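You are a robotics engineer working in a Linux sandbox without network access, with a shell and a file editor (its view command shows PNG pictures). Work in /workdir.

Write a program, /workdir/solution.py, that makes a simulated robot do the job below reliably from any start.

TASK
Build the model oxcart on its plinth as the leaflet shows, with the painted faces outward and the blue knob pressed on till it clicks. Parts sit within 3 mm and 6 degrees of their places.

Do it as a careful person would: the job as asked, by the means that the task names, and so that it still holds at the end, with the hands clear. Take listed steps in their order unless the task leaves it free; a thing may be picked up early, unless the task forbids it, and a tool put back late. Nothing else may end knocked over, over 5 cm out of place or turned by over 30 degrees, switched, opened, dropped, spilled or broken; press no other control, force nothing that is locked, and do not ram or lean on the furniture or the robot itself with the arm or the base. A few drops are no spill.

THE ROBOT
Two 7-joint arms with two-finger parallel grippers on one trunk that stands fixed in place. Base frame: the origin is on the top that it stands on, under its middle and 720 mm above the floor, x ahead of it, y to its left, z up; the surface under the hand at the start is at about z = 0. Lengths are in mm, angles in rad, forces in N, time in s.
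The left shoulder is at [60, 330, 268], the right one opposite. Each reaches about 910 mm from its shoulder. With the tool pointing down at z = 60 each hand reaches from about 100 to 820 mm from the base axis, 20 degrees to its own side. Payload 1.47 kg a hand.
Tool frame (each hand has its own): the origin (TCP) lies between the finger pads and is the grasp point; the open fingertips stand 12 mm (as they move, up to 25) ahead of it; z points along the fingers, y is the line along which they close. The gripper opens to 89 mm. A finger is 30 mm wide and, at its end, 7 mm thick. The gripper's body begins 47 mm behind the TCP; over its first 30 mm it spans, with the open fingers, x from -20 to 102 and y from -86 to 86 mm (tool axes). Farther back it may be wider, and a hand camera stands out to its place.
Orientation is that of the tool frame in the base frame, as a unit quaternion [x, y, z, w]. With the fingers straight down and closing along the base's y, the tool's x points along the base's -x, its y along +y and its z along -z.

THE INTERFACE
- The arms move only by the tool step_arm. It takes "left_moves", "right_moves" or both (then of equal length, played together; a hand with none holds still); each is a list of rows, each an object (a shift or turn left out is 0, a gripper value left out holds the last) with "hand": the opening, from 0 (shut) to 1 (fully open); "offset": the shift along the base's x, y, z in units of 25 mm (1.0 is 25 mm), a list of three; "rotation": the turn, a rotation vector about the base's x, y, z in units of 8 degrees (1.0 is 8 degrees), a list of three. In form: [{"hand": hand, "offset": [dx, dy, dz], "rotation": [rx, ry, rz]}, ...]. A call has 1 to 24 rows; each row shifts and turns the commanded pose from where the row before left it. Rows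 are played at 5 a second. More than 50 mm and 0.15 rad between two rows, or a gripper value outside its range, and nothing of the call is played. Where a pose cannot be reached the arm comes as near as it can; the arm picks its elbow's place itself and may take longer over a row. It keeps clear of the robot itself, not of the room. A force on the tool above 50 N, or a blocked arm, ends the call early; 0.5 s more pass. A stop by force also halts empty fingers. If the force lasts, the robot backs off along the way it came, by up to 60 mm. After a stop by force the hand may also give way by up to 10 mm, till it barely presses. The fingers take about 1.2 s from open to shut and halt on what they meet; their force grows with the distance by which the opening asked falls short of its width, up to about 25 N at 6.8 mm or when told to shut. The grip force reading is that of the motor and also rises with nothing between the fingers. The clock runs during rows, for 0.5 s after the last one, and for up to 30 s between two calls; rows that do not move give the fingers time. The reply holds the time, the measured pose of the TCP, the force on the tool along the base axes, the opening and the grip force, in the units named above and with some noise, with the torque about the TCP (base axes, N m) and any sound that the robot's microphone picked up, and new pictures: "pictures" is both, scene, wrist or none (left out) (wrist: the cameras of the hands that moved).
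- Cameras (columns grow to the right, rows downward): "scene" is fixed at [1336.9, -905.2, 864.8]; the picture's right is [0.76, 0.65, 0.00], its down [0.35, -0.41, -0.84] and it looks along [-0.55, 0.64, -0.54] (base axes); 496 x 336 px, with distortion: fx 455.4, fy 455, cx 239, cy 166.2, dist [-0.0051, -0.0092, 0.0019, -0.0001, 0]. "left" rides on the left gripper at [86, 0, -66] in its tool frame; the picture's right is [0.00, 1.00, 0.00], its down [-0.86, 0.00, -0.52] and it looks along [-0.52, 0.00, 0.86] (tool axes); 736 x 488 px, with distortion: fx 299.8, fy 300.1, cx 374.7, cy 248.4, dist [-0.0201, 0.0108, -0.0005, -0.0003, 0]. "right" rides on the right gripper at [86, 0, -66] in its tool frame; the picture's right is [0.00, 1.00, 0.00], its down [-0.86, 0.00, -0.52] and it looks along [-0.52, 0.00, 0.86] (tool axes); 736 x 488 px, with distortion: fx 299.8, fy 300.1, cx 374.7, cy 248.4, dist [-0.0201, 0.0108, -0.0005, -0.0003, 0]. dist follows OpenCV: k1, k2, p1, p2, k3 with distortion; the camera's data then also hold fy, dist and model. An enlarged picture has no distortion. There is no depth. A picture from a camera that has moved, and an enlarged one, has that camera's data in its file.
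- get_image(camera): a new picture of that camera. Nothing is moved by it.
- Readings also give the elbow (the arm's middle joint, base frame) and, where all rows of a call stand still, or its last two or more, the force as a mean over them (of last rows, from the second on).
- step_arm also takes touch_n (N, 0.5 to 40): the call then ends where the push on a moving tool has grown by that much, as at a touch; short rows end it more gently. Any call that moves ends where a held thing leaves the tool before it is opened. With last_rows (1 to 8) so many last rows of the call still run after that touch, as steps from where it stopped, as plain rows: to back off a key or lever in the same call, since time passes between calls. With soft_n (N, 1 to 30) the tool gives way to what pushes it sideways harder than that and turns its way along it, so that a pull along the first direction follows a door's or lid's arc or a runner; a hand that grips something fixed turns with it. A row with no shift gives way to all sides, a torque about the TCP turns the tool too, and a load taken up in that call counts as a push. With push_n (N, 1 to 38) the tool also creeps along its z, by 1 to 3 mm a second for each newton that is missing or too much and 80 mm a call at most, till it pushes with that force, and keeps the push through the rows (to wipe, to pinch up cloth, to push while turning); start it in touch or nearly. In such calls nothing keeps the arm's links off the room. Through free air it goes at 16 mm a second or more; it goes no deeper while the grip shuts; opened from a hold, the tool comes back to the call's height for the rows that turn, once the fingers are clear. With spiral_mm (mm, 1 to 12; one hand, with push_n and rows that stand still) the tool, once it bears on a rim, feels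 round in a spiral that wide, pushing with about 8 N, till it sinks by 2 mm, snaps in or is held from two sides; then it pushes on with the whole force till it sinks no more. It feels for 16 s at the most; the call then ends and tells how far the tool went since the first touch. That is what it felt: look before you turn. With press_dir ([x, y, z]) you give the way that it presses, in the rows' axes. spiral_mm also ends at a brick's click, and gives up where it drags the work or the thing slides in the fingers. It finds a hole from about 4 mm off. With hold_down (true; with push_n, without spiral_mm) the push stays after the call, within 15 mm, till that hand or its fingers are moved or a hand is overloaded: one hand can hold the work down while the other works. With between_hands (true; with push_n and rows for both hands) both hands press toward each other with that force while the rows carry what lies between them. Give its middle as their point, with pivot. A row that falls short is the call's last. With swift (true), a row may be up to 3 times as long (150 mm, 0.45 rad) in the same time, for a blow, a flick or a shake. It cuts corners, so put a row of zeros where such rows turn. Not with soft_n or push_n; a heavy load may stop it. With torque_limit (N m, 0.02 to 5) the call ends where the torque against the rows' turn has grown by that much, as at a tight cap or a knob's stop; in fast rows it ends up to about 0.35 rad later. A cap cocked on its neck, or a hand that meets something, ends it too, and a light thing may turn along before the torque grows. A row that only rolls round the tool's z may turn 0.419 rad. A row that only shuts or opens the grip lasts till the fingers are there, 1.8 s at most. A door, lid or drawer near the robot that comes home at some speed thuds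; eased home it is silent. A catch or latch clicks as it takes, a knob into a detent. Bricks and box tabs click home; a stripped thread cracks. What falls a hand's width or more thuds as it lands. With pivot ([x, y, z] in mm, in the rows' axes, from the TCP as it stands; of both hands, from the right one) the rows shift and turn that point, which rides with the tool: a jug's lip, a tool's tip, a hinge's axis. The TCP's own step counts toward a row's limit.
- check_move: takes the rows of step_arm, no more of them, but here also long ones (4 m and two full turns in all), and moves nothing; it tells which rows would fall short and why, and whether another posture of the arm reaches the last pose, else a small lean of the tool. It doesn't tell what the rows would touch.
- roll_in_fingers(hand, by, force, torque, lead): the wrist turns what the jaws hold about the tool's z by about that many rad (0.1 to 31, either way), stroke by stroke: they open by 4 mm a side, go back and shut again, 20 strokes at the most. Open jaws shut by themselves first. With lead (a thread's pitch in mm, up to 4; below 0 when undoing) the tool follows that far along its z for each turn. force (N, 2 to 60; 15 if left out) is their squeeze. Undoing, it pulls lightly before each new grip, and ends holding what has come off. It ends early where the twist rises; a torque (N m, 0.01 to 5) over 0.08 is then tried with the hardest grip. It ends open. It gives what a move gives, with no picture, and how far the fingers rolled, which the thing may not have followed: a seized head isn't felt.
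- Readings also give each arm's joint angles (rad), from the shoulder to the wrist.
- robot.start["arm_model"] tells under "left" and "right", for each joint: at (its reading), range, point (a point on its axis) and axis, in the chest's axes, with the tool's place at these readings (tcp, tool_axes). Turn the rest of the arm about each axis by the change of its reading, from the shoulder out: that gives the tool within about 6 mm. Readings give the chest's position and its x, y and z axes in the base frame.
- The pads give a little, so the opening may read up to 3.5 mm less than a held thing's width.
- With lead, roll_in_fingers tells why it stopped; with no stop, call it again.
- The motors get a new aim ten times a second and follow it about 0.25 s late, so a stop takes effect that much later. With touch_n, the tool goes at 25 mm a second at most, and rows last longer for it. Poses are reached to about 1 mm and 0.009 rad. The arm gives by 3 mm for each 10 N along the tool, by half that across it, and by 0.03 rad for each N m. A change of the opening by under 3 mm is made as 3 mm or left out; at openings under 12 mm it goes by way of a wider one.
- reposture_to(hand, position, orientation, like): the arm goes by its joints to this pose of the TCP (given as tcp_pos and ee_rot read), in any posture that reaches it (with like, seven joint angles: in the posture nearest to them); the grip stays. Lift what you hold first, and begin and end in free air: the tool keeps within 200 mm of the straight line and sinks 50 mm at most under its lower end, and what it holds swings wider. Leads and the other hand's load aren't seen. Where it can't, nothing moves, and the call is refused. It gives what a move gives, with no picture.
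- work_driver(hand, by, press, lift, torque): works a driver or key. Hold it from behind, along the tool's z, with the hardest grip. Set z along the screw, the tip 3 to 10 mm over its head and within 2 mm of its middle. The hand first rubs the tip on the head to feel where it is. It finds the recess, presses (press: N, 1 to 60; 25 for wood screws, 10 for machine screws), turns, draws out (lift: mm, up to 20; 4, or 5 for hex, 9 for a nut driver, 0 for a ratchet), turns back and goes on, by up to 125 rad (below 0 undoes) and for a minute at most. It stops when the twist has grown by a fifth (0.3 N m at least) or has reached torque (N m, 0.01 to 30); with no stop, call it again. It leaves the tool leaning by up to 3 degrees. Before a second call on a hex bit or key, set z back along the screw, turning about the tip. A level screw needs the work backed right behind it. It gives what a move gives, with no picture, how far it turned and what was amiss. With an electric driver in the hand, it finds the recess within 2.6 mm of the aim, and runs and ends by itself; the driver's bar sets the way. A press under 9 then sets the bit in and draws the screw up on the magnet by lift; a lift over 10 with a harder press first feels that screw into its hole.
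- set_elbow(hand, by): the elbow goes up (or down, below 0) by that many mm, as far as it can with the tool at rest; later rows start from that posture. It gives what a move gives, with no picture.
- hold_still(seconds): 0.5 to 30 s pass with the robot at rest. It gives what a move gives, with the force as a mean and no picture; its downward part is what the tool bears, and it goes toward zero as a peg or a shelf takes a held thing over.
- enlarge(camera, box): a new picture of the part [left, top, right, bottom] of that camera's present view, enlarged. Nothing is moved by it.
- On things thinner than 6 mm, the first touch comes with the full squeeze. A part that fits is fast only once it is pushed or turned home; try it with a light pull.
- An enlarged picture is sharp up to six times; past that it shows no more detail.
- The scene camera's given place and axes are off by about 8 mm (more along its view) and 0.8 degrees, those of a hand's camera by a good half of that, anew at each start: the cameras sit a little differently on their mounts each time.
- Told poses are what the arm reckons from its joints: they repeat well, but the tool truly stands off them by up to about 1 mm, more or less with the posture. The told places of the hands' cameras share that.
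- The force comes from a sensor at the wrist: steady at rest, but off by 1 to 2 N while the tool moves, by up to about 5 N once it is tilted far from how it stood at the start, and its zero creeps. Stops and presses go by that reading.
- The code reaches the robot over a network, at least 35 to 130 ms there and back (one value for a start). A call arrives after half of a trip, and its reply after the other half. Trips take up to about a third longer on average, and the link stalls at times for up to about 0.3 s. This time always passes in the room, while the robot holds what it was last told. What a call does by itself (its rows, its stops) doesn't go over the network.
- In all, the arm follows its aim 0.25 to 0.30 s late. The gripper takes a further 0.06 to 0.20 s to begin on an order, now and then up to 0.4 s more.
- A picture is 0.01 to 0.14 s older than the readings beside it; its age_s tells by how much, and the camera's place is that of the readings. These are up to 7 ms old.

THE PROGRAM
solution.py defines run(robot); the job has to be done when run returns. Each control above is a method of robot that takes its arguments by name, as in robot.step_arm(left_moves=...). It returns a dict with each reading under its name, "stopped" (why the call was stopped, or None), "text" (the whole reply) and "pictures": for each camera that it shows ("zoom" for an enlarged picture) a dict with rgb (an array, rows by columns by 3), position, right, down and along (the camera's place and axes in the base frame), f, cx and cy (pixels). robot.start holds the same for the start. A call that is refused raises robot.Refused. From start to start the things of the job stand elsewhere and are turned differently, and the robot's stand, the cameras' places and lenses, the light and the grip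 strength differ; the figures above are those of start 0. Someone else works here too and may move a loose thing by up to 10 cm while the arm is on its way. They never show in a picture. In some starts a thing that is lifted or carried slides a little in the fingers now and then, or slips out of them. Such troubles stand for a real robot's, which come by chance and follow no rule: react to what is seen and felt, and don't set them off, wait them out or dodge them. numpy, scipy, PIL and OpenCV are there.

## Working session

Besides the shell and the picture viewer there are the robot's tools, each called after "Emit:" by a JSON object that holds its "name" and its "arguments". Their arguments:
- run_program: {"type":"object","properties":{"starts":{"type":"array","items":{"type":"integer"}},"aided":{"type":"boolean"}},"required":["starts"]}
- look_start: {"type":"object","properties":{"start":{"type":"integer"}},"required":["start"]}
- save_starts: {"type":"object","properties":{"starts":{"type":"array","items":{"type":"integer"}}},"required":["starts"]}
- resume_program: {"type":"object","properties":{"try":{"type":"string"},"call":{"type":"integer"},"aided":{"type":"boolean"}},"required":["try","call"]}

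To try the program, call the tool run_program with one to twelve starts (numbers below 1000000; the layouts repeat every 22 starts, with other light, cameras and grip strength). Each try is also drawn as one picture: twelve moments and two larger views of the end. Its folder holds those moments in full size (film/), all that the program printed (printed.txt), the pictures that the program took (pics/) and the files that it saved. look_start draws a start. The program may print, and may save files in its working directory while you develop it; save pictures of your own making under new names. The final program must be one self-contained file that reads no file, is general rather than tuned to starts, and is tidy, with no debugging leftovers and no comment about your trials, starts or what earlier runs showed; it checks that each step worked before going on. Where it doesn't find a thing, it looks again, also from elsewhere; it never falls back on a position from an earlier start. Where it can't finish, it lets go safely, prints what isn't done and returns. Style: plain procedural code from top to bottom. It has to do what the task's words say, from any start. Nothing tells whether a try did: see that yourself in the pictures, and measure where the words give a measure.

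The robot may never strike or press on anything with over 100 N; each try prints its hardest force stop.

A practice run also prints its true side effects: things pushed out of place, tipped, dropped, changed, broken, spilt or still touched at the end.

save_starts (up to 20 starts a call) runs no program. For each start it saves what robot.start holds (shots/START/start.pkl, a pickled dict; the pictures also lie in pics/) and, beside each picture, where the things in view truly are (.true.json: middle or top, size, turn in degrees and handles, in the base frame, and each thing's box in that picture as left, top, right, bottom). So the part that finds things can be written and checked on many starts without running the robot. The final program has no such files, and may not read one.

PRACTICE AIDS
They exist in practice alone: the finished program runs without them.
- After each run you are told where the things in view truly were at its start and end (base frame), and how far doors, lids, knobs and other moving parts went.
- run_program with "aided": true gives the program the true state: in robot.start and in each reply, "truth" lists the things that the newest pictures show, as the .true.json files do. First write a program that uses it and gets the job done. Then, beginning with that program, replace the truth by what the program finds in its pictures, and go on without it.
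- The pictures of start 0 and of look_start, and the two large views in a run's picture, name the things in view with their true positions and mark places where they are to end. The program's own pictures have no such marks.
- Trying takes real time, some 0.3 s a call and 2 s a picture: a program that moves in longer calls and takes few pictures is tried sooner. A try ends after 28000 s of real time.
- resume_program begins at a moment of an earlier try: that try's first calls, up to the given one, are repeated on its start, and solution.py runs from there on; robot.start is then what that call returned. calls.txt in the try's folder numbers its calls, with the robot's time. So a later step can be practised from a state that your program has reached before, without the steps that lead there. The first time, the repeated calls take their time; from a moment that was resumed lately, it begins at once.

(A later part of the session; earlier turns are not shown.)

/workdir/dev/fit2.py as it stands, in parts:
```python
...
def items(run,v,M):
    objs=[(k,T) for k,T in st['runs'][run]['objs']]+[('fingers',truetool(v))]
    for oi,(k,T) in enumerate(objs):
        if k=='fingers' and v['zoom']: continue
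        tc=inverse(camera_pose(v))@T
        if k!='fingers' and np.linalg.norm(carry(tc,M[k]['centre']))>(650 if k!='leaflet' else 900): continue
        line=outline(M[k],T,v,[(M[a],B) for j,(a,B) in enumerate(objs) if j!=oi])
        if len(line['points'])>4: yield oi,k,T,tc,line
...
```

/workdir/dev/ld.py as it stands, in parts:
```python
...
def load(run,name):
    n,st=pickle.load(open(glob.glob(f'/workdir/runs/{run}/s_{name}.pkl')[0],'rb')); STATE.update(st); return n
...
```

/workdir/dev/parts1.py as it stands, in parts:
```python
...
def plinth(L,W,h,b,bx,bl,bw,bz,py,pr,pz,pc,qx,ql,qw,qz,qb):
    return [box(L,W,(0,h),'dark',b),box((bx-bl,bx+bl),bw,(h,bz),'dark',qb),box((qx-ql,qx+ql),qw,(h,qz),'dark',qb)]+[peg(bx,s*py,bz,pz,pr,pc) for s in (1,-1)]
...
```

```bash
cat > /tmp/meas.py <<'E'
import numpy as np
# start: plinth(x,y,turn), then parts (name,x,y,z,turn) from the reported end truth
D={
114:((490,-15,90),[('chassis',529,-15,85,90),('wheel',441,-83,72,2),('pin',441,-102,80,0),('floor',441,-15,88,90),('side',441,27,123,90),('side',441,-57,123,-90),('gate',504,-15,122,-90),('gate',379,-15,122,90),('sack',469,-16,130,0),('sack',413,-15,130,0),('bar',503,-15,157,90),('bar',379,-15,157,-90),('yoke',617,-15,87,90),('knob',617,-15,108,0)]),
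136:((490,-16,90),[('chassis',529,-15,85,90),('wheel',440,-83,71,-180),('pin',440,-102,81,0),('floor',441,-15,88,90),('side',441,27,123,90),('side',441,-58,123,-90),('gate',379,-15,122,90),('gate',503,-15,122,90),('sack',469,-16,130,0),('sack',413,-15,130,0),('bar',503,-16,157,-90),('bar',379,-15,157,90),('yoke',617,-15,87,90),('knob',616,-15,108,0)]),
102:((479,-61,85),[('chassis',517,-65,85,84),('wheel',436,11,71,-6),('wheel',423,-123,71,175),('pin',421,-143,80,0),('floor',429,-57,88,84),('side',434,-15,123,85),('side',426,-99,123,-95),('gate',368,-51,122,84),('gate',491,-63,122,84),('sack',458,-61,130,0),('sack',402,-54,130,0),('bar',369,-51,157,85),('bar',492,-63,157,-95),('yoke',605,-74,87,-95),('knob',604,-74,108,0)]),
103:((485,0,93),[('chassis',524,2,85,93),('wheel',432,65,71,2),('pin',439,-90,81,0),('wheel',438,-68,71,2),('pin',432,84,80,0),('floor',435,-3,88,92),('side',434,39,123,92),('side',438,-44,123,-88),('gate',374,-6,122,93),('gate',497,0,122,-88),('sack',408,-4,130,0),('sack',464,-1,130,0),('bar',498,0,157,92),('bar',374,-5,157,93),('yoke',611,6,87,-87)]),
104:((480,-66,86),[('chassis',519,-69,85,86),('wheel',425,-128,71,176),('wheel',435,4,71,-4),('pin',424,-148,80,0),('floor',431,-62,88,86),('side',434,-20,123,86),('side',428,-104,123,-94),('gate',369,-58,122,86),('gate',493,-66,122,86),('sack',404,-59,130,0),('sack',459,-63,130,0),('bar',370,-57,157,86),('bar',493,-66,157,-94),('yoke',606,-76,87,-94),('knob',606,-75,108,0)]),
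105:((490,-15,90),[('chassis',529,-16,85,90),('wheel',441,52,71,0),('pin',441,72,81,0),('wheel',440,-81,71,0),('pin',441,-102,80,0),('floor',441,-15,88,89),('side',441,-57,123,-91),('side',442,26,123,89),('gate',503,-17,122,89),('gate',379,-15,122,89),('sack',413,-15,130,0),('sack',470,-16,130,0),('bar',504,-17,157,-91),('bar',379,-15,157,89),('yoke',617,-16,87,90)]),
106:((492,-24,90),[('chassis',531,-25,85,90),('wheel',443,42,71,0),('pin',442,-111,80,0),('wheel',442,-92,71,178),('pin',443,62,80,0),('floor',443,-25,88,90),('side',443,17,123,90),('side',443,-67,123,-90),('gate',381,-25,122,90),('gate',505,-25,122,90),('sack',472,-25,130,0),('sack',416,-26,130,0),('bar',506,-24,157,90),('bar',381,-25,157,-90),('yoke',618,-25,87,90)]),
108:((466,-82,91),[('chassis',504,-81,85,91),('wheel',414,-16,71,2),('pin',415,4,80,0),('wheel',418,-150,71,-178),('floor',416,-83,88,91),('side',416,-41,123,91),('side',417,-125,123,-89),('gate',355,-85,122,91),('gate',478,-83,122,91),('sack',388,-84,130,0),('sack',445,-82,130,0),('bar',355,-84,157,91),('bar',479,-82,157,91),('yoke',592,-79,87,91),('knob',592,-79,108,0)]),
110:((472,-19,88),[('chassis',511,-21,85,88),('pin',419,-104,81,0),('wheel',420,-83,71,-2),('floor',422,-18,88,88),('side',424,25,123,88),('side',421,-60,123,-92),('gate',360,-16,122,-92),('gate',485,-20,122,-92),('sack',451,-19,130,0),('sack',395,-17,130,0),('bar',484,-20,157,88),('bar',361,-15,157,-92),('yoke',598,-24,87,88),('knob',598,-24,108,0)]),
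111:((490,-78,92),[('chassis',529,-76,85,92),('wheel',443,-145,71,-178),('pin',438,8,80,0),('wheel',438,-12,71,2),('pin',444,-166,80,0),('floor',441,-79,88,92),('side',440,-37,123,92),('side',443,-122,123,-88),('gate',380,-82,122,92),('gate',504,-77,122,-88),('sack',414,-81,130,0),('sack',469,-79,130,0),('bar',380,-82,157,-88),('bar',504,-77,157,92),('yoke',617,-73,87,92)]),
119:((470,-89,90),[('chassis',508,-89,85,89),('wheel',421,-21,71,-1),('wheel',420,-156,72,179),('pin',420,-175,80,0),('floor',420,-89,88,89),('side',419,-130,123,-91),('side',421,-47,123,89),('gate',358,-87,122,89),('gate',482,-91,122,-91),('sack',448,-89,130,0),('sack',393,-87,130,0),('bar',358,-88,157,-92),('bar',482,-89,157,-91),('yoke',596,-90,87,-91),('knob',596,-90,108,0)]),
135:((512,-65,-90),[('chassis',474,-64,85,-91),('wheel',561,-132,71,179),('pin',561,-152,80,0),('wheel',563,2,71,0),('pin',564,22,80,0),('floor',562,-65,88,89),('side',561,-108,123,-91),('side',562,-23,123,89),('gate',624,-67,122,-91),('gate',500,-65,122,-91),('sack',590,-65,130,0),('sack',535,-65,130,0),('bar',500,-65,157,-91),('bar',623,-67,157,90),('yoke',386,-64,87,-91)]),
}
rows={}
for s,((px,py,pt),parts) in D.items():
    a=np.radians(pt-90); u=np.array([np.cos(a),np.sin(a)]); v=np.array([-u[1],u[0]])
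    for n,x,y,z,t in parts:
        d=np.array([x-px,y-py]); p=np.array([d@u,d@v,z])
        key=n+('' if n in('chassis','floor','yoke','knob') else ('+' if (p[1] if n in('wheel','pin','side') else p[0]+49.5)>0 else '-'))
        turn=0 if n in('pin','sack','knob') else (t-pt+45)%90-45
        rows.setdefault(key,[]).append((s,p,turn))
for k,r in sorted(rows.items()):
    P=np.array([p for _,p,_ in r]); m=np.median(P,0); e=np.linalg.norm(P-m,axis=1)
    print(f'{k:8} n={len(r):2} median {m.round(1)} worst {e.max():.1f} mm (start {r[e.argmax()][0]}) worst turn {max(abs(t) for *_,t in r)}')
E
python /tmp/meas.py; cd /workdir; grep -n "^PLACES\|^SEATS\|^ORDER\|^STEPS\|^PLAN" -A22 solution.py | head -80
```

```text
bar+     n=12 median [ 13.  -0. 157.] worst 2.2 mm (start 105) worst turn 1
bar-     n=12 median [-111.     0.2  157. ] worst 1.8 mm (start 135) worst turn 2
chassis  n=12 median [39.  -0.2 85. ] worst 1.3 mm (start 135) worst turn 1
floor    n=12 median [-49.6   0.   88. ] worst 1.2 mm (start 136) worst turn 1
gate+    n=12 median [ 13.   -0.6 122. ] worst 1.7 mm (start 119) worst turn 1
gate-    n=12 median [-111.1    0.   122. ] worst 2.2 mm (start 135) worst turn 1
knob     n= 7 median [126.   -0.2 108. ] worst 1.9 mm (start 102) worst turn 0
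pin+     n= 6 median [-49.   86.9  80. ] worst 1.0 mm (start 105) worst turn 0
pin-     n=11 median [-50.  -86.8  80. ] worst 2.0 mm (start 135) worst turn 0
sack+    n=12 median [-2.1e+01 -1.0e-01  1.3e+02] worst 2.0 mm (start 135) worst turn 0
sack-    n=12 median [-77.   0. 130.] worst 2.2 mm (start 106) worst turn 0
side+    n=12 median [-49.  42. 123.] worst 1.4 mm (start 105) worst turn 1
side-    n=12 median [-49.2 -42.  123. ] worst 2.0 mm (start 119) worst turn 1
wheel+   n= 9 median [-49.1  67.   71. ] worst 1.7 mm (start 108) worst turn 1
wheel-   n=12 median [-50.  -66.8  71. ] worst 1.8 mm (start 114) worst turn 2
yoke     n=12 median [126.3  -0.8  87. ] worst 1.9 mm (start 136) worst turn 1
1668:STEPS = [("chassis", "plinth", shift(-50, 0, 72)),
1669-         ("left wheel", "chassis", shift(0, 66, 0)), ("right wheel", "chassis", HALF_TURN @ shift(0, 66, 0)),
1670-         ("left pin", "chassis", shift(0, 87, -11.5)), ("right pin", "chassis", shift(0, -87, -11.5)),
1671-         ("floor", "chassis", shift(0, 0, 11)),
1672-         ("left side", "floor", shift(0, 44.5, 10)), ("right side", "floor", HALF_TURN @ shift(0, 44.5, 10)),
1673-         ("front gate", "floor", shift(62, 0, 10) @ turn(Z, 90)), ("rear gate", "floor", shift(-62, 0, 10) @ turn(Z, 90)),
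1674-         ("front sack", "floor", shift(28, 0, 10)), ("rear sack", "floor", shift(-28, 0, 10)),
1675-         ("front bar", "floor", shift(62, 0, 67.3)), ("rear bar", "floor", shift(-62, 0, 67.3)),
1676-         ("yoke", "chassis", shift(176.1, 0, 3)), ("knob", "chassis", shift(176.1, 0, 25.3))]
1677-# From a part's place to where it just comes free, in its own axes.
1678-ENTRY = dict(chassis=12 * Z, wheel=44.6 * Y, pin=19.5 * Z, floor=9.6 * Z, side=9.5 * Z, gate=57 * Z, sack=57 * Z, bar=12.2 * Z,
1679-             yoke=25.5 * Z, knob=10.8 * Z)
1680-# How loosely a part sits in its place, and in the fingers.
1681-PLAY = dict(chassis=slack(0.3, (0.5, 0.3, 0.4)), wheel=slack((0.3, 1.5, 0.3), 1), pin=slack((0.3, 0.3, 0.5), 1),
1682-            floor=slack(0.3, (0.3, 1, 0.3)), side=slack(0.3, (1, 0.2, 0.2)), gate=slack(0.6, 0.7), sack=slack((2, 2, 0.3), 0.5),
1683-            bar=slack(0.5, 0.4), yoke=slack(0.4, (2, 1, 3)), knob=slack((0.3, 0.3, 3), 1))
1684-# The kind of part that keeps a part from coming out again.
1685-LOCKED_BY = dict(plinth="plinth", chassis="wheel", wheel="pin", floor="side", side="gate", gate="bar", yoke="knob")
1686-IN_HAND, SLID = slack((2, 0.3, 2), (0.6, 4, 0.6)), slack((7, 0.3, 7), (0.6, 6, 0.6))
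1687-HOVER = 18.0
1688-
1689-
1690-def family_of(thing):
```

```bash
cd /workdir; ls src; sed -n '/^def run/,$p' solution.py; ls runs/035_start103/pics | head -20; ls runs/035_start103/pics | wc -l; cat runs/035_start103/pics/$(ls runs/035_start103/pics | grep json | sed -n 5p)
```

```text
a_geometry.py
b_shapes.py
c_vision.py
d_fit.py
e_find.py
f_arm.py
g_look.py
h_plan.py
i_job.py
j_floor.py
k_knob.py
z_run.py
def run(robot):
    begin(robot)
    try:
        survey()
        build_cart()
        print("The oxcart is built and the knob has clicked.")
    except (Trouble, ArithmeticError, LookupError, ValueError) as trouble:
        undone = [name for name, _, _ in steps_left()] + ["the knob's click"] * (not clicked())
        print(f"Stopped: {trouble}. Not done: {', '.join(undone) or 'the last check'}.")
    stand_clear()
000_left.json
000_left.png
000_right.json
000_right.png
000_scene.json
000_scene.png
005_left.json
005_left.png
008_left.json
008_left.png
012_left.json
012_left.png
015_left.json
015_left.png
019_left.json
019_left.png
022_left.json
022_left.png
026_left.json
026_left.png
326
{"position": [389.7, 390.9, 303.8], "right": [0.7079, 0.7063, -0.0008], "down": [0.4918, -0.492, 0.7184], "along": [0.5071, -0.5089, -0.6956], "f": 299.8, "cx": 374.7, "cy": 248.4, "fy": 300.1, "dist": [-0.0201, 0.0108, -0.0005, -0.0003, 0], "model": "radial", "age_s": 0.025}
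```

```bash
cd /workdir; cat src/z_run.py; sed -n 1,400p src/i_job.py | grep -n "def \|Trouble\|Slip\|slip" | head -90
```

```text
# ---------------------------------------------------------------- the job

def begin(robot):
    chest = shift(*robot.start["chest position"])
    chest[:3, :3] = np.transpose(robot.start["chest axes"])
    STATE.update(robot=robot, arms=robot.start["arm_model"], chest=chest, things=[], built={}, tried=[], heard="", stances={}, gains={},
                 dice=np.random.default_rng(0), mounts={hand: dict(step=np.zeros(6), slack=MOUNT_SLACK) for hand in HANDS},
                 errors={hand: dict(step=np.zeros(6), slack=STANCE_SLACK) for hand in HANDS})
    note_readings(robot.start)
    STATE["tables"] = seat(dict(kind="tables"), None, shift(705, -35, 0), slack((20, 40, 0.01), (0.01, 0.01, 1)))
    STATE["things"].append(STATE["tables"])
    STATE.update(shaken=False, refused=[], lenses={}, aims={hand: STATE["stances"][hand]["told"] for hand in HANDS})


def recover():
    """Sets things right after a trouble, so that the work can go on."""
    call("hold_still", seconds=1.5)
    for hand in HANDS:
        check_hold(hand)
    for hand in HANDS:
        withdraw(hand)
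    for hand in HANDS:
        if held_by(hand) and not any(name.endswith(held_by(hand)[0]["kind"]) for name, _, _ in steps_left()[:1]):
            put_down(hand)
    for thing in STATE["things"]:
        if thing.get("lost"):
            find_again(thing)
            STATE["shaken"] |= np.linalg.norm(centre_of(thing) - centre_of(STATE["built"]["plinth"])) < 200


def steps_left():
    return [step for step in STEPS if step[0] not in STATE["built"]]


def build(name, parent, place):
    (lay_floor if name == "floor" else fit_part)(name, STATE["built"][parent], place)


def build_cart():
    """Works through the leaflet. After a trouble it sets things right and goes on, as long as it makes headway."""
    troubles, fewest = [], len(STEPS)
    while len(troubles) < 20 and sum(isinstance(trouble, Missing) for trouble in troubles) < 3:
        try:
            if troubles:
                recover()
            if STATE["shaken"]:
                STATE["shaken"] = False
                inspect()
            while steps_left():
                build(*steps_left()[0])
                if len(steps_left()) < fewest:
                    troubles, fewest = [], len(steps_left())
            return finish()
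        except Trouble as trouble:
            troubles.append(trouble)
    raise troubles[-1]


def stand_clear():
    """Sets down what the hands still hold and takes them away from the work."""
    for action, hand in itertools.product((check_hold, withdraw, put_down, park, park), HANDS):
        try:
            if action is not put_down or held_by(hand):
                action(hand)
        except Trouble:
            continue


def run(robot):
    begin(robot)
    try:
        survey()
        build_cart()
        print("The oxcart is built and the knob has clicked.")
    except (Trouble, ArithmeticError, LookupError, ValueError) as trouble:
        undone = [name for name, _, _ in steps_left()] + ["the knob's click"] * (not clicked())
        print(f"Stopped: {trouble}. Not done: {', '.join(undone) or 'the last check'}.")
    stand_clear()
28:def family_of(thing):
33:def loose_parts(*kinds):
37:def lose(thing, why):
40:    raise Trouble(f"the {thing['kind']} {why}")
43:def refit(views, things, reaches=(5, 3, 2, 1.5, 1)):
47:def make_sure_of(thing, views, spread, frame, others=()):
64:def see_in_hand(hand, views):
80:def check_hold(hand):
83:            lose(thing, "slipped out of the fingers")
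86:def take(plan):
109:        raise Trouble(f"the {thing['kind']} lies otherwise than it seemed")
118:            raise Trouble(f"the {thing['kind']} could not be handed over")
130:def let_go(hand, opening, parent, place):
139:def withdraw(hand):
147:def put_down(hand):
151:        raise Trouble(f"there is no free spot for the {held_by(hand)[0]['kind']}")
160:def point_at(hand, press):
167:def drag(hand, press, depth, way):
176:def draw_out(thing):
186:def clear_away(sweep, but=None, margin=3):
199:def fetch(kind, goals, lead):
215:def see_cart(views, more=()):
228:def watch_cart(hand, thing, spot):
240:def line_up(hand, goal, way, foot):
253:def push_home(hand, kind, goal, way, spiral):
272:def watch_joint(hand, stand, lead):
282:def insert(hand, stand, name, parent):
288:    def aim(short):
296:        raise Trouble(f"the {kind} or the cart has shifted")
325:def confirm(name, thing, views):
339:        raise Trouble(f"the {name} does not sit in its place")
343:def inspect():
356:def fit_part(name, parent, place):
380:        raise Trouble(f"no grip was found in which the {kind} can be set in")
```

```bash
cat > /tmp/tl.py <<'E'
import sys,glob,json,os,numpy as np
def tl(s):
    d=f'/workdir/runs/035_start{s}'
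    out=[]
    for f in sorted(glob.glob(d+'/pics/*.json'),key=lambda f:int(os.path.basename(f).split('_')[0])):
        n,cam=os.path.basename(f)[:-5].split('_',1)
        j=json.load(open(f))
        if cam=='scene': continue
        p=np.array(j['position']); a=np.array(j['along'])
        t=(p[2]-40)/max(-a[2],0.2); q=p+a*t
        out.append((int(n),cam,p,q,j['f']))
    return out
for s in sys.argv[1:]:
    print('==',s)
    print(' '.join(f"{n}{c[0].upper() if c!='zoom' else 'z'}({q[0]:.0f},{q[1]:.0f})" if c!='zoom' else f'{n}z' for n,c,p,q,f in tl(s)))
E
python /tmp/tl.py 136 103 106
```

```text
== 136
0L(446,763) 0R(494,-86) 14L(440,400) 17L(582,199) 21L(541,341) 24L(480,1) 28L(560,240) 31L(426,343) 35L(379,142) 38L(502,363) 44R(441,-399) 47R(583,-197) 51R(541,-341) 54R(477,2) 58R(560,-239) 61R(428,-342) 65R(381,-140) 69R(504,-362) 77R(452,-269) 92R(480,-14) 95z 98R(487,-14) 100z 113R(465,-14) 115z 120R(482,-184) 135R(429,102) 137z 141R(440,101) 143z 154R(441,54) 156z 166R(407,51) 168z 173R(481,-353) 187R(432,-129) 189z 193R(442,-129) 195z 205R(442,-80) 207z 216R(408,-79) 218z 224R(622,-470) 240R(439,76) 242z 245R(440,72) 247z 259R(439,94) 261z 270R(704,-375) 286R(441,-105) 289z 292R(440,-100) 294z 305R(440,-121) 307z 316L(467,169) 323L(492,168) 334L(544,162) 336R(377,200) 361L(518,28) 363R(365,-50) 367L(517,-9) 369R(359,-18) 374L(516,-10) 376R(359,-17) 390L(518,23) 395L(398,287) 413L(511,31) 415z 418L(502,31) 420z 431L(527,31) 433z 439L(425,336) 453L(482,-59) 455z 458L(472,-58) 460z 473L(497,-57) 475z 482L(508,384) 497L(504,48) 499z 502L(503,38) 504z 525L(502,35) 527z 535L(407,384) 551L(380,47) 553z 557L(380,40) 559z 573L(380,33) 575z 584L(523,451) 597L(550,-13) 599z 602L(543,-14) 604z 624L(537,-14) 626z 630L(311,441) 642L(333,8) 644z 648L(345,6) 650z 669L(348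,3) 671z 677L(680,107) 690L(502,-37) 692z 695L(502,-35) 697z 711L(502,-59) 713z 718L(331,133) 731L(379,-47) 733z 736L(377,-35) 738z 749L(378,-57) 751z 756L(690,325) 770L(616,12) 772z 775L(617,2) 777z 790L(617,16) 792z 799R(483,-505) 814R(642,-20) 816z 819R(632,-17) 821z 834R(657,-24) 836z 873R(480,-155) 876R(356,58) 879R(616,223) 882R(750,-13)
== 103
0L(490,250) 0R(519,-28) 5L(441,401) 8L(582,198) 12L(539,341) 15L(478,-1) 19L(561,240) 22L(427,343) 26L(381,143) 30L(502,364) 35R(439,-398) 39R(582,-198) 42R(540,-338) 46R(478,2) 50R(559,-239) 53R(426,-342) 57R(379,-142) 61R(504,-362) 69R(450,-293) 87R(420,-292) 91R(516,-347) 94R(516,-237) 102R(468,-292) 120R(422,-275) 123R(518,-330) 127R(519,-220) 135L(424,-290) 150L(500,4) 152z 156L(482,3) 158z 174L(504,5) 176z 183R(481,-378) 200R(438,116) 202z 205R(426,116) 207z 226R(430,70) 228z 242R(464,65) 244z 251R(546,-207) 265R(426,-116) 267z 270R(436,-116) 272z 282R(436,-67) 284z 294R(403,-66) 296z 302R(326,-131) 316R(431,89) 318z 321R(431,86) 323z 341R(430,108) 343z 349R(692,-280) 363R(438,-92) 365z 369R(438,-88) 371z 382R(438,-110) 384z 391L(551,191) 414L(467,168) 421L(492,168) 424L(484,169) 431L(488,167) 442L(546,161) 444R(378,199) 469L(512,42) 471R(361,-41) 475L(510,8) 477R(354,-13) 481L(511,5) 483R(354,-11) 498L(512,39) 502L(398,286) 518L(503,45) 520z 523L(498,45) 525z 540L(524,46) 542z 547L(426,335) 560L(478,-45) 562z 565L(468,-44) 567z 581L(493,-43) 583z 589L(509,383) 603L(499,-62) 605z 608L(499,-51) 610z 628L(498,-46) 630z 637L(408,384) 652L(371,56) 654z 657L(370,49) 659z 674L(372,43) 676z 684L(642,452) 699L(701,430) 702L(646,526) 705L(732,513) 710L(637,455) 726L(384,-24) 728z 731L(399,-29) 733z 748L(399,-26) 750z 755L(276,317) 772L(551,-78) 774z 777L(532,-71) 779z 790L(511,-58) 792z 797L(562,456) 811L(496,34) 813z 816L(497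,22) 818z 831L(496,44) 833z 839L(677,124) 854L(368,90) 856z 859L(367,84) 861z 874L(368,105) 876z 884L(613,253) 896L(611,-22) 898z 901L(612,-11) 903z 919L(612,-25) 921z 929R(665,-450) 943R(636,7) 945z 948R(625,7) 950z 965R(649,8) 967z 1001L(476,143) 1004L(353,-69) 1007L(612,-235) 1010L(749,1) 1015L(570,6) 1037L(335,-0) 1040L(545,-121) 1043L(546,124) 1046L(742,0)
== 106
0L(492,264) 0R(499,-82) 5L(442,401) 8L(582,199) 12L(540,340) 16L(479,-2) 19L(561,240) 23L(427,343) 26L(381,141) 30L(505,364) 35R(443,-399) 38R(585,-196) 42R(542,-339) 45R(480,2) 49R(562,-240) 52R(429,-342) 56R(381,-139) 59R(504,-363) 63z 67z 71z 75z 79z 83z 90R(451,-306) 106R(482,-24) 108z 111R(491,-24) 113z 130R(469,-24) 132z 138R(470,-392) 153R(452,90) 155z 159R(441,90) 161z 169R(441,41) 171z 181R(474,41) 183z 188R(545,-233) 203R(435,-140) 205z 208R(446,-139) 210z 218R(445,-89) 220z 230R(412,-88) 232z 239R(510,-188) 255R(505,-222) 258R(560,-126) 261R(451,-126) 265z 268z 271z 274R(624,-25) 277R(412,-144) 281R(413,100) 284R(620,212) 290R(445,-173) 304R(443,64) 306z 310R(444,62) 312z 332R(443,88) 334z 340R(505,-170) 361R(602,-377) 377L(446,-332) 379R(527,103) 397L(444,-114) 399z 402L(442,-107) 404z 415L(441,-131) 417z 424L(551,190) 446L(469,167) 453L(494,167) 464L(545,161) 466R(377,196) 492L(521,18) 494R(370,-61) 499L(520,-18) 501R(364,-32) 505L(518,-19) 507R(363,-29) 521L(521,16) 525L(400,285) 541L(512,22) 543z 546L(502,21) 548z 561L(528,20) 564z 569L(427,335) 582L(485,-69) 584z 588L(474,-69) 590z 607L(499,-69) 609z 615L(509,382) 629L(505,36) 631z 634L(504,26) 636z 652L(505,24) 654z 662L(410,383) 677L(382,36) 679z 682L(382,26) 684z 699L(382,22) 701z 709L(621,284) 725L(392,-2) 727z 730L(401,-5) 732z 743L(405,-7) 745z 753L(621,207) 769L(496,-47) 771z 774L(481,-44) 776z 787L(478,-43) 789z 794L(308,459) 812L(504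,2) 814z 817L(504,-10) 819z 832L(504,13) 834z 843L(687,111) 856L(380,-51) 858z 861L(379,-39) 863z 882L(379,-62) 884z 889L(479,480) 903L(621,1) 905z 908L(622,-11) 910z 928L(618,6) 930z 938R(692,-43) 952R(646,-25) 954z 957R(634,-25) 959z 970R(659,-25) 972z 1018R(482,-167) 1021R(363,46) 1024R(620,211) 1027R(756,-25) 1032R(579,-23) 1048R(343,-23) 1051R(555,100) 1054R(554,-148) 1057R(754,-26)
```

```bash
cd /workdir; grep -n "except\|raise \|lose(" solution.py; sed -n 28,160p src/i_job.py
```

```text
850:    except STATE["robot"].Refused as refusal:
851:        raise Trouble(f"{control} was refused ({refusal})") from refusal
1057:            raise Trouble(f"the {hand} hand was {stopped}")
1062:        raise Trouble(f"the {hand} hand does not reach its place")
1117:    except Trouble as refusal:
1119:        raise NoWay(f"there is no clear way for the {hand} hand") from refusal
1122:        raise Trouble(f"the {hand} arm was {reply['stopped']}")
1136:        if path[-1] and not any(np.allclose(path[-1][0], known[-1][0]) for known in trees[side]):
1189:        raise Trouble(f"the {hand} hand was {stopped}")
1199:        raise NoWay(f"there is no room for the {hand} hand")
1211:        raise NoWay(f"there is no clear way for the {hand} hand")
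1235:        except NoWay:
1288:            except NoWay:
1314:            except Trouble:
1344:    raise Missing(f"a {kind} is nowhere to be seen")
1699:def lose(thing, why):
1702:    raise Trouble(f"the {thing['kind']} {why}")
1745:            lose(thing, "slipped out of the fingers")
1767:            lose(thing, "is not where it was")
1771:        raise Trouble(f"the {thing['kind']} lies otherwise than it seemed")
1780:            raise Trouble(f"the {thing['kind']} could not be handed over")
1781:        lose(thing, "did not come between the fingers")
1813:        raise Trouble(f"there is no free spot for the {held_by(hand)[0]['kind']}")
1845:    lose(thing, "cannot be gripped where it lies")
1887:        lose(built[0], "is not where it was")
1898:        lose(thing, "lay askew in the fingers")
1958:        raise Trouble(f"the {kind} or the cart has shifted")
1984:    lose(thing, "does not go into its place")
1996:            lose(thing, "is not to be seen in its place")
2001:        raise Trouble(f"the {name} does not sit in its place")
2042:        raise Trouble(f"no grip was found in which the {kind} can be set in")
2068:        lose(floor, "is not where it was")
2086:    raise Trouble("the floor does not come away from the tray's rim")
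2109:        lose(floor, "leaves the fingers no room")
2131:        raise Trouble("the floor slipped from between the hands")
2171:        raise Trouble("the floor does not go onto its pegs")
2191:    raise Trouble("the hands cannot both get at the cart")
2223:        raise Trouble("the knob does not click")
2239:        raise Trouble("no hand can get at the knob")
2264:        raise Trouble("the cart stands askew on its plinth")
2320:        except Trouble as trouble:
2322:    raise troubles[-1]
2331:        except Trouble:
2341:    except (Trouble, ArithmeticError, LookupError, ValueError) as trouble:
def family_of(thing):
    """A thing with all that it sits on and all that sits on these."""
    return [member for member in STATE["things"] if root_of(member) is root_of(thing)]


def loose_parts(*kinds):
    return [thing for thing in STATE["things"] if thing["kind"] in kinds and not among(thing, STATE["built"].values())]


def lose(thing, why):
    """Notes that a thing has to be looked for again."""
    seat(thing, None, pose_of(thing), FREE)["lost"] = True
    raise Trouble(f"the {thing['kind']} {why}")


def refit(views, things, reaches=(5, 3, 2, 1.5, 1)):
    adjust(views, things, things + errors_in(views), reaches)


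def make_sure_of(thing, views, spread, frame, others=()):
    """Refits a doubtful thing from the other poses and within the spread, which counts in the frame. Returns its best likeness."""
    edges = agreement(thing, views)[0]
    if edges < 0.88:
        pose, guesses = pose_of(thing), [(1.04 * likeness(thing, views), thing["step"])]
        starts = [(guess, (2.5, 2, 1.5, 1)) for guess in others]
        if edges < 0.7:
            scenes = [known_scene(view, thing) for view in views]
            starts += [(best_pose_near(shape_of(thing["kind"]), pose, frame, share * spread, scenes)[1], (5, 4, 3, 2, 1.5, 1))
                       for share in (0.5, 1, 1)]
        for guess, reaches in starts:
            adjust(views, [set_pose(thing, guess)], [thing], reaches)
            guesses.append((likeness(thing, views), thing["step"]))
        thing["step"] = max(guesses, key=lambda guess: guess[0])[1]
    return likeness(thing, views)


def see_in_hand(hand, views):
    """Whether the views bear out how a part lies in the fingers. It may have slid down between them, or tilted."""
    thing, across = held_by(hand)[0], tool(hand)[:3, 1]
    downward = across * across[2] - Z
    for play, spread in ((thing["slack"], slack((6, 0.3, 6), (0.5, 12, 0.5))), (slack(3, 8), slack(4, 10))):
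        thing["slack"] = play
        make_sure_of(thing, views, spread, tool(hand), [shift(*slide * downward) @ pose_of(thing) for slide in range(-6, 22, 3)])
        if np.linalg.norm(thing["step"][:3]) > 3:
            seat(thing, hand, inverse(tool(hand)) @ pose_of(thing), np.maximum(play, SLID))
            refit(views, [*STATE["built"].values(), thing], (4, 3, 3, 2, 2, 1.5, 1))
        edges, _, count = agreement(thing, views)
        if edges > 0.6 or count < 15:
            return True
    return False


def check_hold(hand):
    for thing in held_by(hand):
        if STATE["stances"][hand]["width"] < max(thing["width"] - 9, 1.5):
            lose(thing, "slipped out of the fingers")


def take(plan):
    """Takes a part, from where it lies or out of the other hand, and draws it clear."""
    hand, thing = plan["hand"], plan["thing"]
    giver = other(hand) if held_by(other(hand)) else None
    park(hand if giver else other(hand))
    set_width(hand, max(plan["opening"], PEEPING))
    STATE["tried"].append(pose_of(thing) @ plan["tool"])
    if giver:
        travel(giver, plan["meeting"] @ grip_in(giver)["tool"])
        travel(hand, pose_of(thing) @ plan["tool"] @ shift(0, 0, -130))
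    travel(hand, pose_of(thing) @ plan["tool"] @ shift(0, 0, -BACK_OFF), pose_of(thing) @ plan["tool"])
    views, expected = [look(hand)] + [look(giver) for _ in held_by(other(hand))], pose_of(thing)
    check_hold(other(hand))
    refit(views, family_of(thing))
    if giver:
        see_in_hand(giver, views)
    else:
        borne_out = make_sure_of(thing, views, slack(3, 4), shift(*centre_of(thing)))
        if borne_out < 0.6 * CONVINCING + 0.01 * max(apart(pose_of(thing), expected)[0] - 5, 0) and agreement(thing, views)[2] > 15:
            lose(thing, "is not where it was")
    goal = pose_of(thing) @ plan["tool"]
    room = gap_to(surroundings(hand, [thing])["cloud"], hand_shape(round(plan["opening"])), goal, 0)
    if room < -1 and apart(goal, expected @ plan["tool"])[0] > 2:
        raise Trouble(f"the {thing['kind']} lies otherwise than it seemed")
    set_width(hand, plan["opening"])
    go(hand, goal @ shift(0, 0, -30), 12)
    if not move({hand: goal}, 3, touch_n=6) and apart(tool(hand), goal)[0] > 1.5:
        go(hand, goal, 3)
    if apart(tool(hand), goal)[0] > 3 or not max(plan["width"] - 7, 1.5) < set_width(hand, 0) < plan["width"] + 4:
        set_width(hand, plan["opening"])
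        go(hand, goal @ shift(0, 0, -BACK_OFF), 12)
        if giver:
            raise Trouble(f"the {thing['kind']} could not be handed over")
        lose(thing, "did not come between the fingers")
    slid, former = untwist(inverse(tool(hand)) @ goal) * (1, 0, 1, 0, 1, 0), thing.get("width")
    seat(thing, hand, twist(slid) @ inverse(plan["tool"]), IN_HAND).update(width=plan["width"], doubted=False)
    if giver:
        set_width(giver, former + 12)
        go(giver, aim_of(giver) @ shift(0, 0, -130), 12)
    else:
        go(hand, shift(*way_off(thing)) @ aim_of(hand), 6)
    check_hold(hand)


def let_go(hand, opening, parent, place):
    """Opens the fingers and draws them back from a part, which then sits on the parent at about this place."""
    thing = held_by(hand)[0]
    last = pose_of(thing)
    set_width(hand, opening)
    set_pose(seat(thing, parent, place, slack(3, 4)), last)
    go(hand, aim_of(hand) @ shift(0, 0, -BACK_OFF), 10)


def withdraw(hand):
    """Draws a hand that stands close to something away from it: with its part, or else back or up, whichever is freer."""
    around, start = surroundings(hand), tool(hand)
    if load_gap(hand, start, around, 12) < 12:
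        ways = [shift(*way_off(thing)) @ start for thing in held_by(hand)] or [shift(0, 0, 60) @ start, start @ shift(0, 0, -60)]
        go(hand, max(ways, key=lambda way: sum(load_gap(hand, between(start, way, share), around, 25) for share in (0.2, 0.5, 1))), 12)


def put_down(hand):
    """Sets what a hand holds on a free spot."""
    stand = plan_rest(hand)
    if stand is None:
        raise Trouble(f"there is no free spot for the {held_by(hand)[0]['kind']}")
    goal = stand["pose"] @ grip_in(hand)["tool"]
    park(other(hand))
    travel(hand, shift(0, 0, 30) @ goal, goal)
    move({hand: shift(0, 0, -6) @ goal}, 2, touch_n=3)
    check_hold(hand)
    let_go(hand, stand["opening"], None, stand["pose"])


def point_at(hand, press):
```

```bash
cd /workdir; sed -n 160,400p src/i_job.py; cat src/k_knob.py
```

```text
def point_at(hand, press):
    """Brings a shut hand to stand a little short of a pose."""
    park(other(hand))
    set_width(hand, 0)
    travel(hand, press @ shift(0, 0, -45))


def drag(hand, press, depth, way):
    """Feels for a thing's top with the fingertips at about this pose, presses so much deeper and draws the thing along by a shift."""
    go(hand, shift(0, 0, 4) @ press, 12)
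    move({hand: shift(0, 0, -4) @ press}, 1, touch_n=3)
    move({hand: shift(0, 0, -depth) @ aim_of(hand)})
    move({hand: way @ aim_of(hand)}, 3)
    go(hand, aim_of(hand) @ shift(0, 0, -48), 15)


def draw_out(thing):
    """Drags a part that leaves the fingers no room away from its neighbours. It then has to be looked for again."""
    plan = plan_drag(thing)
    if plan:
        hand, press, way = plan
        point_at(hand, press)
        drag(hand, press, 1.5, way)
    lose(thing, "cannot be gripped where it lies")


def clear_away(sweep, but=None, margin=3):
    """Sets aside the loose parts that lie within these (shape, pose) pairs. Returns whether there were any."""
    things = [thing for thing in loose_parts(*HOLDS) if thing["parent"] is None and thing is not but]
    things = [thing for thing in things if any(least_gap(shape, pose, cloud_of(thing)) < margin for shape, pose in sweep)]
    for thing in things:
        plan = plan_fetch([thing])
        if plan is None:
            draw_out(thing)
        take(plan)
        put_down(plan["hand"])
    return bool(things)


def fetch(kind, goals, lead):
    """Picks up a part of this kind: in a grip that suits its place, or else in one that allows a handover, or else anyhow."""
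    parts, others = loose_parts(kind), [thing for thing in loose_parts(*HOLDS) if thing["parent"] is None]
    clear_away([(shape_of(kind), shift(*share * lead) @ goals[0]) for share in (0, 0.3, 0.6, 1)], parts[0] if len(parts) == 1 else None)
    for _ in range(3):
        if plan_fetch(parts, ignored=others, limit=20) is None:
            draw_out(parts[0])
        wishes = ((goals, False, 11), (goals, True, 12), (goals, False, 20), (goals, True, 20), (None, False, 20))
        plans = (plan_fetch(parts, places, lead + 15 * Z, handover, ignored, limit)
                 for places, handover, limit in wishes for ignored in ((), others))
        plan = next(filter(None, plans))
        if not clear_away(plan["sweep"], plan["thing"]):
            break
    take(plan)


def see_cart(views, more=()):
    """Fits the cart and some more things to the views. The plinth slides easily, so it is also sought a little farther off."""
    built = list(STATE["built"].values())
    refit(views, built + list(more))
    if joint_agreement(built, views) < 0.78:
        for thing in built[1:]:
            thing["step"] = np.zeros(6)
        fit_widely(built, views, itertools.product((0, 12, -12), repeat=2), (16, 12, 9, 6, 4))
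        refit(views, built + list(more))
    if joint_agreement(built, views) < 0.5:
        lose(built[0], "is not where it was")


def watch_cart(hand, thing, spot):
    """Fits the cart and a part at it to new pictures. With a spot, the other hand's camera looks there too."""
    views = [look(hand)] + ([] if spot is None else [look(other(hand), spot)])
    check_hold(hand)
    see_cart(views, [thing])
    if thing["parent"] == hand and not see_in_hand(hand, views):
        withdraw(hand)
        put_down(hand)
        lose(thing, "lay askew in the fingers")
    return views


def line_up(hand, goal, way, foot):
    """Brings a point of the tool frame more nearly onto its way than the arm does by itself. Returns by how much the hand aims off."""
    offset = np.zeros(3)
    for _ in range(5):
        go(hand, shift(*offset) @ goal, 8)
        call("hold_still", seconds=0.5)
        miss = np.cross(way, np.cross(carry(goal, foot) - carry(tool(hand), foot), way))
        if np.linalg.norm(miss) < 0.6:
            break
        offset = offset + 0.6 * miss
    return shift(*offset)


def push_home(hand, kind, goal, way, spiral):
    """Pushes the part in a hand along the way till the tool is at the goal. Returns how far short it stays.

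    If two pushes end at the mouth of the hole, it feels for the hole in so wide a spiral.
    """
    mouth = np.linalg.norm(ENTRY[kind]) - 2.5
    for push in range(5):
        move({hand: shift(*way) @ goal}, 1.5, touch_n=4)
        call("hold_still", seconds=0.5)
        check_hold(hand)
        if push == 1 and (goal - tool(hand))[:3, 3] @ way > mouth and spiral:
            move({hand: aim_of(hand)}, push_n=8, spiral_mm=spiral, press_dir=list(way))
            STATE["aims"][hand] = STATE["stances"][hand]["told"]
        short = (goal - tool(hand))[:3, 3] @ way
        if short < (4 if kind == "knob" else 1.2) or short > mouth and push > 0:
            break
    return short


def watch_joint(hand, stand, lead):
    """Brings the other hand's camera to see a held part and what it is to enter. Returns the spot it looks at, or None."""
    thing, cloud = held_by(hand)[0], surroundings(hand, (), False)["cloud"]
    shape = shape_of(thing["kind"])
    mating = cloud[depth_inside(shape, carry(inverse(stand["pose"]), cloud)) < 2]
    targets = np.r_[carry(pose_of(thing), shape["skin"][:40, :3]), mating[np.argsort(-mating @ lead)[:20]] + HOVER * Z]
    seen = go_and_see(other(hand), targets, [carry(tool(hand), CAMERA_AT)], (250, 320, 390), sweep_of(stand, grip_in(hand)))
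    return targets.mean(0) - HOVER * Z if seen else None


def insert(hand, stand, name, parent):
    """Carries the part in a hand to its place on the cart, pushes it home and lets go."""
    thing = held_by(hand)[0]
    kind, place = thing["kind"], inverse(pose_of(parent)) @ stand["pose"]
    lead, depth = stand["pose"][:3, :3] @ ENTRY[kind], np.linalg.norm(ENTRY[kind])

    def aim(short):
        return pose_of(parent) @ place @ shift(*short * unit(ENTRY[kind])) @ inverse(pose_of(thing)) @ tool(hand)

    park(other(hand))
    travel(hand, shift(0, 0, HOVER) @ aim(depth + 4), aim(0))
    spot = watch_joint(hand, stand, lead)
    watch_cart(hand, thing, spot)
    if apart(aim(0), stand["pose"] @ grip_in(hand)["tool"])[0] > 6 or load_gap(hand, aim(depth + 4), surroundings(hand), 1) < -1:
        raise Trouble(f"the {kind} or the cart has shifted")
    STATE["tried"].append(aim(0))
    if kind == "knob":
        STATE["heard"] = ""
    for attempt in range(8):
        go(hand, aim(depth + 4), 8)
        watch_cart(hand, thing, spot)
        way = unit((aim(0) - aim(1))[:3, 3])
        nudge = shift(*np.cross(way, STATE["dice"].normal(0, min(0.25 * attempt, 0.8), 3)))
        foot = (inverse(tool(hand)) @ pose_of(thing))[:3, 3]
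        offset = line_up(hand, nudge @ aim(4 if kind == "sack" else depth + 3), way, foot) @ nudge
        # A spiral presses hard enough to tip the body off the chassis, if it bears on the body's rear end.
        spiral = 0 if name.startswith("rear") or kind == "wheel" else 3 if kind in ("yoke", "knob") else min(attempt, 2)
        short = push_home(hand, kind, offset @ aim(0), way, spiral)
        if kind == "wheel" and short < 12:
            watch_cart(hand, thing, spot)
            short = push_home(hand, kind, offset @ aim(0), way, spiral)
        if short < depth - 2.5 and apart(tool(hand), aim(short))[0] > 4.5:
            watch_cart(hand, thing, spot)
        if short < (1.5 if kind == "wheel" else 4.5) and apart(tool(hand), aim(short))[0] < 4.5:
            let_go(hand, stand["opening"], parent, place)
            set_width(hand, PEEPING)
            return confirm(name, thing, watch_cart(hand, thing, spot))
        go(hand, shift(*(short - depth - 4) * way) @ aim_of(hand), 6)
    STATE["shaken"] = True
    put_down(hand)
    lose(thing, "does not go into its place")


def confirm(name, thing, views):
    """Counts a part as built if the views show it in its place, or not much better anywhere near it."""
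    STATE["built"].pop(name, None)
    best = make_sure_of(thing, views, slack(4, 6), shift(*centre_of(thing)))
    seen = pose_of(thing)
    adjust(views, [seat(thing, thing["parent"], thing["seat"], PLAY[thing["kind"]])], [thing], (2, 1.5, 1))
    if likeness(thing, views) < 0.72 * max(best, CONVINCING):
        set_pose(thing, seen)
        if best < CONVINCING:
            lose(thing, "is not to be seen in its place")
    weights = dict(knob=(1, 1, 0.4), wheel=(0.5, 1, 0.5)).get(thing["kind"], (1, 1, 1))
    distance, angle = apart(twist(thing["step"] * (*weights, 1, 1, 1)), np.eye(4))
    if distance > 2.2 or angle > 4.5:
        seat(thing, None, seen, slack(3, 4))
        raise Trouble(f"the {name} does not sit in its place")
    STATE["built"][name] = thing


def inspect():
    """Looks the cart over. A part that has left its place is struck off, to be set in again."""
    built = STATE["built"]
    views = views_of(carry(pose_of(built["plinth"]), np.array([-10, 0, 100])), 4, (280, 340))
    see_cart(views)
    for name, thing in list(built.items()):
        edges, _, count = agreement(thing, views)
        locked = any(part["kind"] == LOCKED_BY.get(thing["kind"]) for part in built.values())
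        if count > 30 and not locked and (edges < 0.5 or np.linalg.norm(thing["step"][:3]) > 2.2):
            thing["slack"] = slack(3, 4)
            confirm(name, thing, views)


def fit_part(name, parent, place):
    """Brings a part to its place, changing hands where the first grip does not suit. One that seems to be there gets a second look."""
    kind = name.split()[-1]
    goals, lead = equal_poses(kind, pose_of(parent) @ place), (pose_of(parent) @ place)[:3, :3] @ ENTRY[kind]
    for thing, goal in itertools.product(loose_parts(kind), goals):
        pose = pose_of(thing)
        if thing["parent"] is None and not thing.get("doubted") and apart(pose, goal)[0] < 6 and apart(pose, goal)[1] < 10:
            views = views_of(centre_of(thing), 3, (220, 280, 340), True)
            set_pose(seat(thing, parent, inverse(pose_of(parent)) @ goal, slack(3, 4)), pose)["doubted"] = True
            see_cart(views, [thing])
            return confirm(name, thing, views)
    if not any(held_by(hand) for hand in HANDS):
        fetch(kind, goals, lead)
    for fresh in (True, False):
        hand = next(hand for hand in HANDS if held_by(hand))
        thing, grip = held_by(hand)[0], grip_in(hand)
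        stand = best_stand(hand, kind, grip, goals, lead + 15 * Z, surroundings(hand, (), False), 20)
        awkward = fresh and stand["cost"] > 11
        plan = awkward and plan_handover(thing, hand, grip, suited_grips(other(hand), kind, goals, lead + 15 * Z, [thing]))
        if not plan:
            break
        take(plan)
    if stand["pose"] is None:
        put_down(hand)
        raise Trouble(f"no grip was found in which the {kind} can be set in")
    insert(hand, stand, name, parent)


# ---------------------------------------------------------------- pressing the knob home and setting the cart straight

def plan_press(knob_top, bar_top):
    """Which hand presses the knob, and the poses of both: the other one leans on the tie bar next to it."""
    shut, options = hand_shape(0), []
    cloud = surroundings("left", (), False)["cloud"]
    for hand, lean, toward, heading, own in itertools.product(HANDS, (15, 25), range(0, 360, 45), range(0, 360, 90), range(0, 360, 90)):
        holding = bar_top @ turn(Z, toward) @ turn(Y, lean) @ turn(Z, heading) @ FINGERTIP
        options.append((lean + STATE["dice"].normal(0, 3), hand, {hand: knob_top @ turn(Z, own) @ FINGERTIP, other(hand): holding}))
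    for _, hand, poses in sorted(options, key=lambda option: option[0]):
        beside = np.concatenate([carry(shift(0, 0, rise) @ poses[hand], shut["cloud"]) for rise in (-60, 0, 60)])
        if (gap_to(beside, shut, poses[other(hand)], 20) == 20 and gap_to(cloud, shut, shift(0, 0, 9) @ poses[other(hand)], 2) == 2
                and all(both_can_stand({each: shift(0, 0, rise) @ poses[each] for each in HANDS}) for rise in (0, 45))):
            return hand, poses
    raise Trouble("the hands cannot both get at the cart")


def clicked():
    return "snap" in STATE["heard"] or "click" in STATE["heard"]


def press_knob():
    """Presses on the knob, harder and harder till it clicks, while the other hand keeps the cart from tipping."""
    chassis, knob = pose_of(STATE["built"]["chassis"]), STATE["built"]["knob"]
    rise = (inverse(chassis) @ pose_of(knob))[2, 3]
    hand, poses = plan_press(chassis @ shift(176.1, 0, rise + 20.6), chassis @ shift(62, 0, 89.8))
    order = sorted(HANDS, key=lambda each: poses[each][0, 3])
    for each in HANDS:
        park(each)
    for each in order:
        set_width(each, 0)
        travel(each, shift(0, 0, 45) @ poses[each])
    for each, press in ((other(hand), 4), (hand, 0)):
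        go(each, shift(0, 0, 12) @ poses[each], 12)
        move({each: shift(0, 0, -10) @ poses[each]}, 1.5, touch_n=3)
        move({each: shift(0, 0, -press) @ aim_of(each)}, 1)
    for _ in range(22):
        move({hand: shift(0, 0, -1.8) @ aim_of(hand)})
        call("hold_still", seconds=0.5)
        if clicked() or STATE["stances"][hand]["force"][2] > 38 or tool(hand)[2, 3] < poses[hand][2, 3] - 14:
            break
    for each in (hand, other(hand)):
        move({each: shift(0, 0, 45) @ poses[each]}, 8)
    for each in order[::-1]:
        park(each)
    if not clicked():
        raise Trouble("the knob does not click")


def knob_over_plinth():
    """Where the knob stands in the plinth's frame."""
    return (inverse(pose_of(STATE["built"]["plinth"])) @ pose_of(STATE["built"]["knob"]))[:3, 3]


def straighten():
    """Shuts a gripper on the knob over the plinth's middle line, which turns the cart within the play of its pegs."""
    plinth, knob = STATE["built"]["plinth"], STATE["built"]["knob"]
    middle, grip = pose_of(plinth) @ shift(*knob_over_plinth() * (1, 0, 1)), dict(tool=shift(0, 0, 7) @ FINGERTIP, width=24)
    poses = [middle @ turn(Y, lean) @ turn(Z, facing) for lean in (0, 15, -15) for facing in (0, 180)]
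    stands = {hand: best_stand(hand, "knob", grip, poses, 20 * Z, surroundings(hand, [knob], False), 30) for hand in HANDS}
    hand = min(HANDS, key=lambda each: stands[each]["cost"])
    if stands[hand]["pose"] is None:
        raise Trouble("no hand can get at the knob")
    place = inverse(pose_of(plinth)) @ stands[hand]["pose"] @ grip["tool"]
    park(other(hand))
    set_width(hand, PEEPING)
    travel(hand, pose_of(plinth) @ place @ shift(0, 0, -BACK_OFF), pose_of(plinth) @ place)
    see_cart([look(hand)])
    goal = pose_of(plinth) @ place
    set_width(hand, stands[hand]["opening"])
    go(hand, goal @ shift(0, 0, -20), 12)
    line_up(hand, goal, goal[:3, 2], np.zeros(3))
    for width in (0, stands[hand]["opening"]):
        set_width(hand, width)
    go(hand, aim_of(hand) @ shift(0, 0, -BACK_OFF), 10)


def finish():
    """Clicks the knob on, then looks the cart over and sets it straight."""
    if not clicked():
        press_knob()
    inspect()
    for _ in range(2):
        if abs(knob_over_plinth()[1]) > 1.2:
            straighten()
            inspect()
    if abs(knob_over_plinth()[1]) > 3:
        raise Trouble("the cart stands askew on its plinth")
```

```bash
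cd /workdir; rm -rf /tmp/src_035; cp -r src /tmp/src_035; cp solution.py /tmp/solution_035.py
python - <<'E'
p='/workdir/src/z_run.py'; s=open(p).read()
old='''        except Trouble as trouble:
            troubles.append(trouble)
'''
new='''        except Trouble as trouble:
            print(f"Setback: {trouble}.")
            troubles.append(trouble)
'''
assert s.count(old)==1
open(p,'w').write(s.replace(old,new))
E
cd dev; python build.py final; ./py lint.py; diff /tmp/solution_035.py /workdir/solution.py; python -m py_compile /workdir/solution.py && echo compiled
```

```text
[True, True] True
unused ['run'] []
2320a2321
>             print(f"Setback: {trouble}.")
compiled
```

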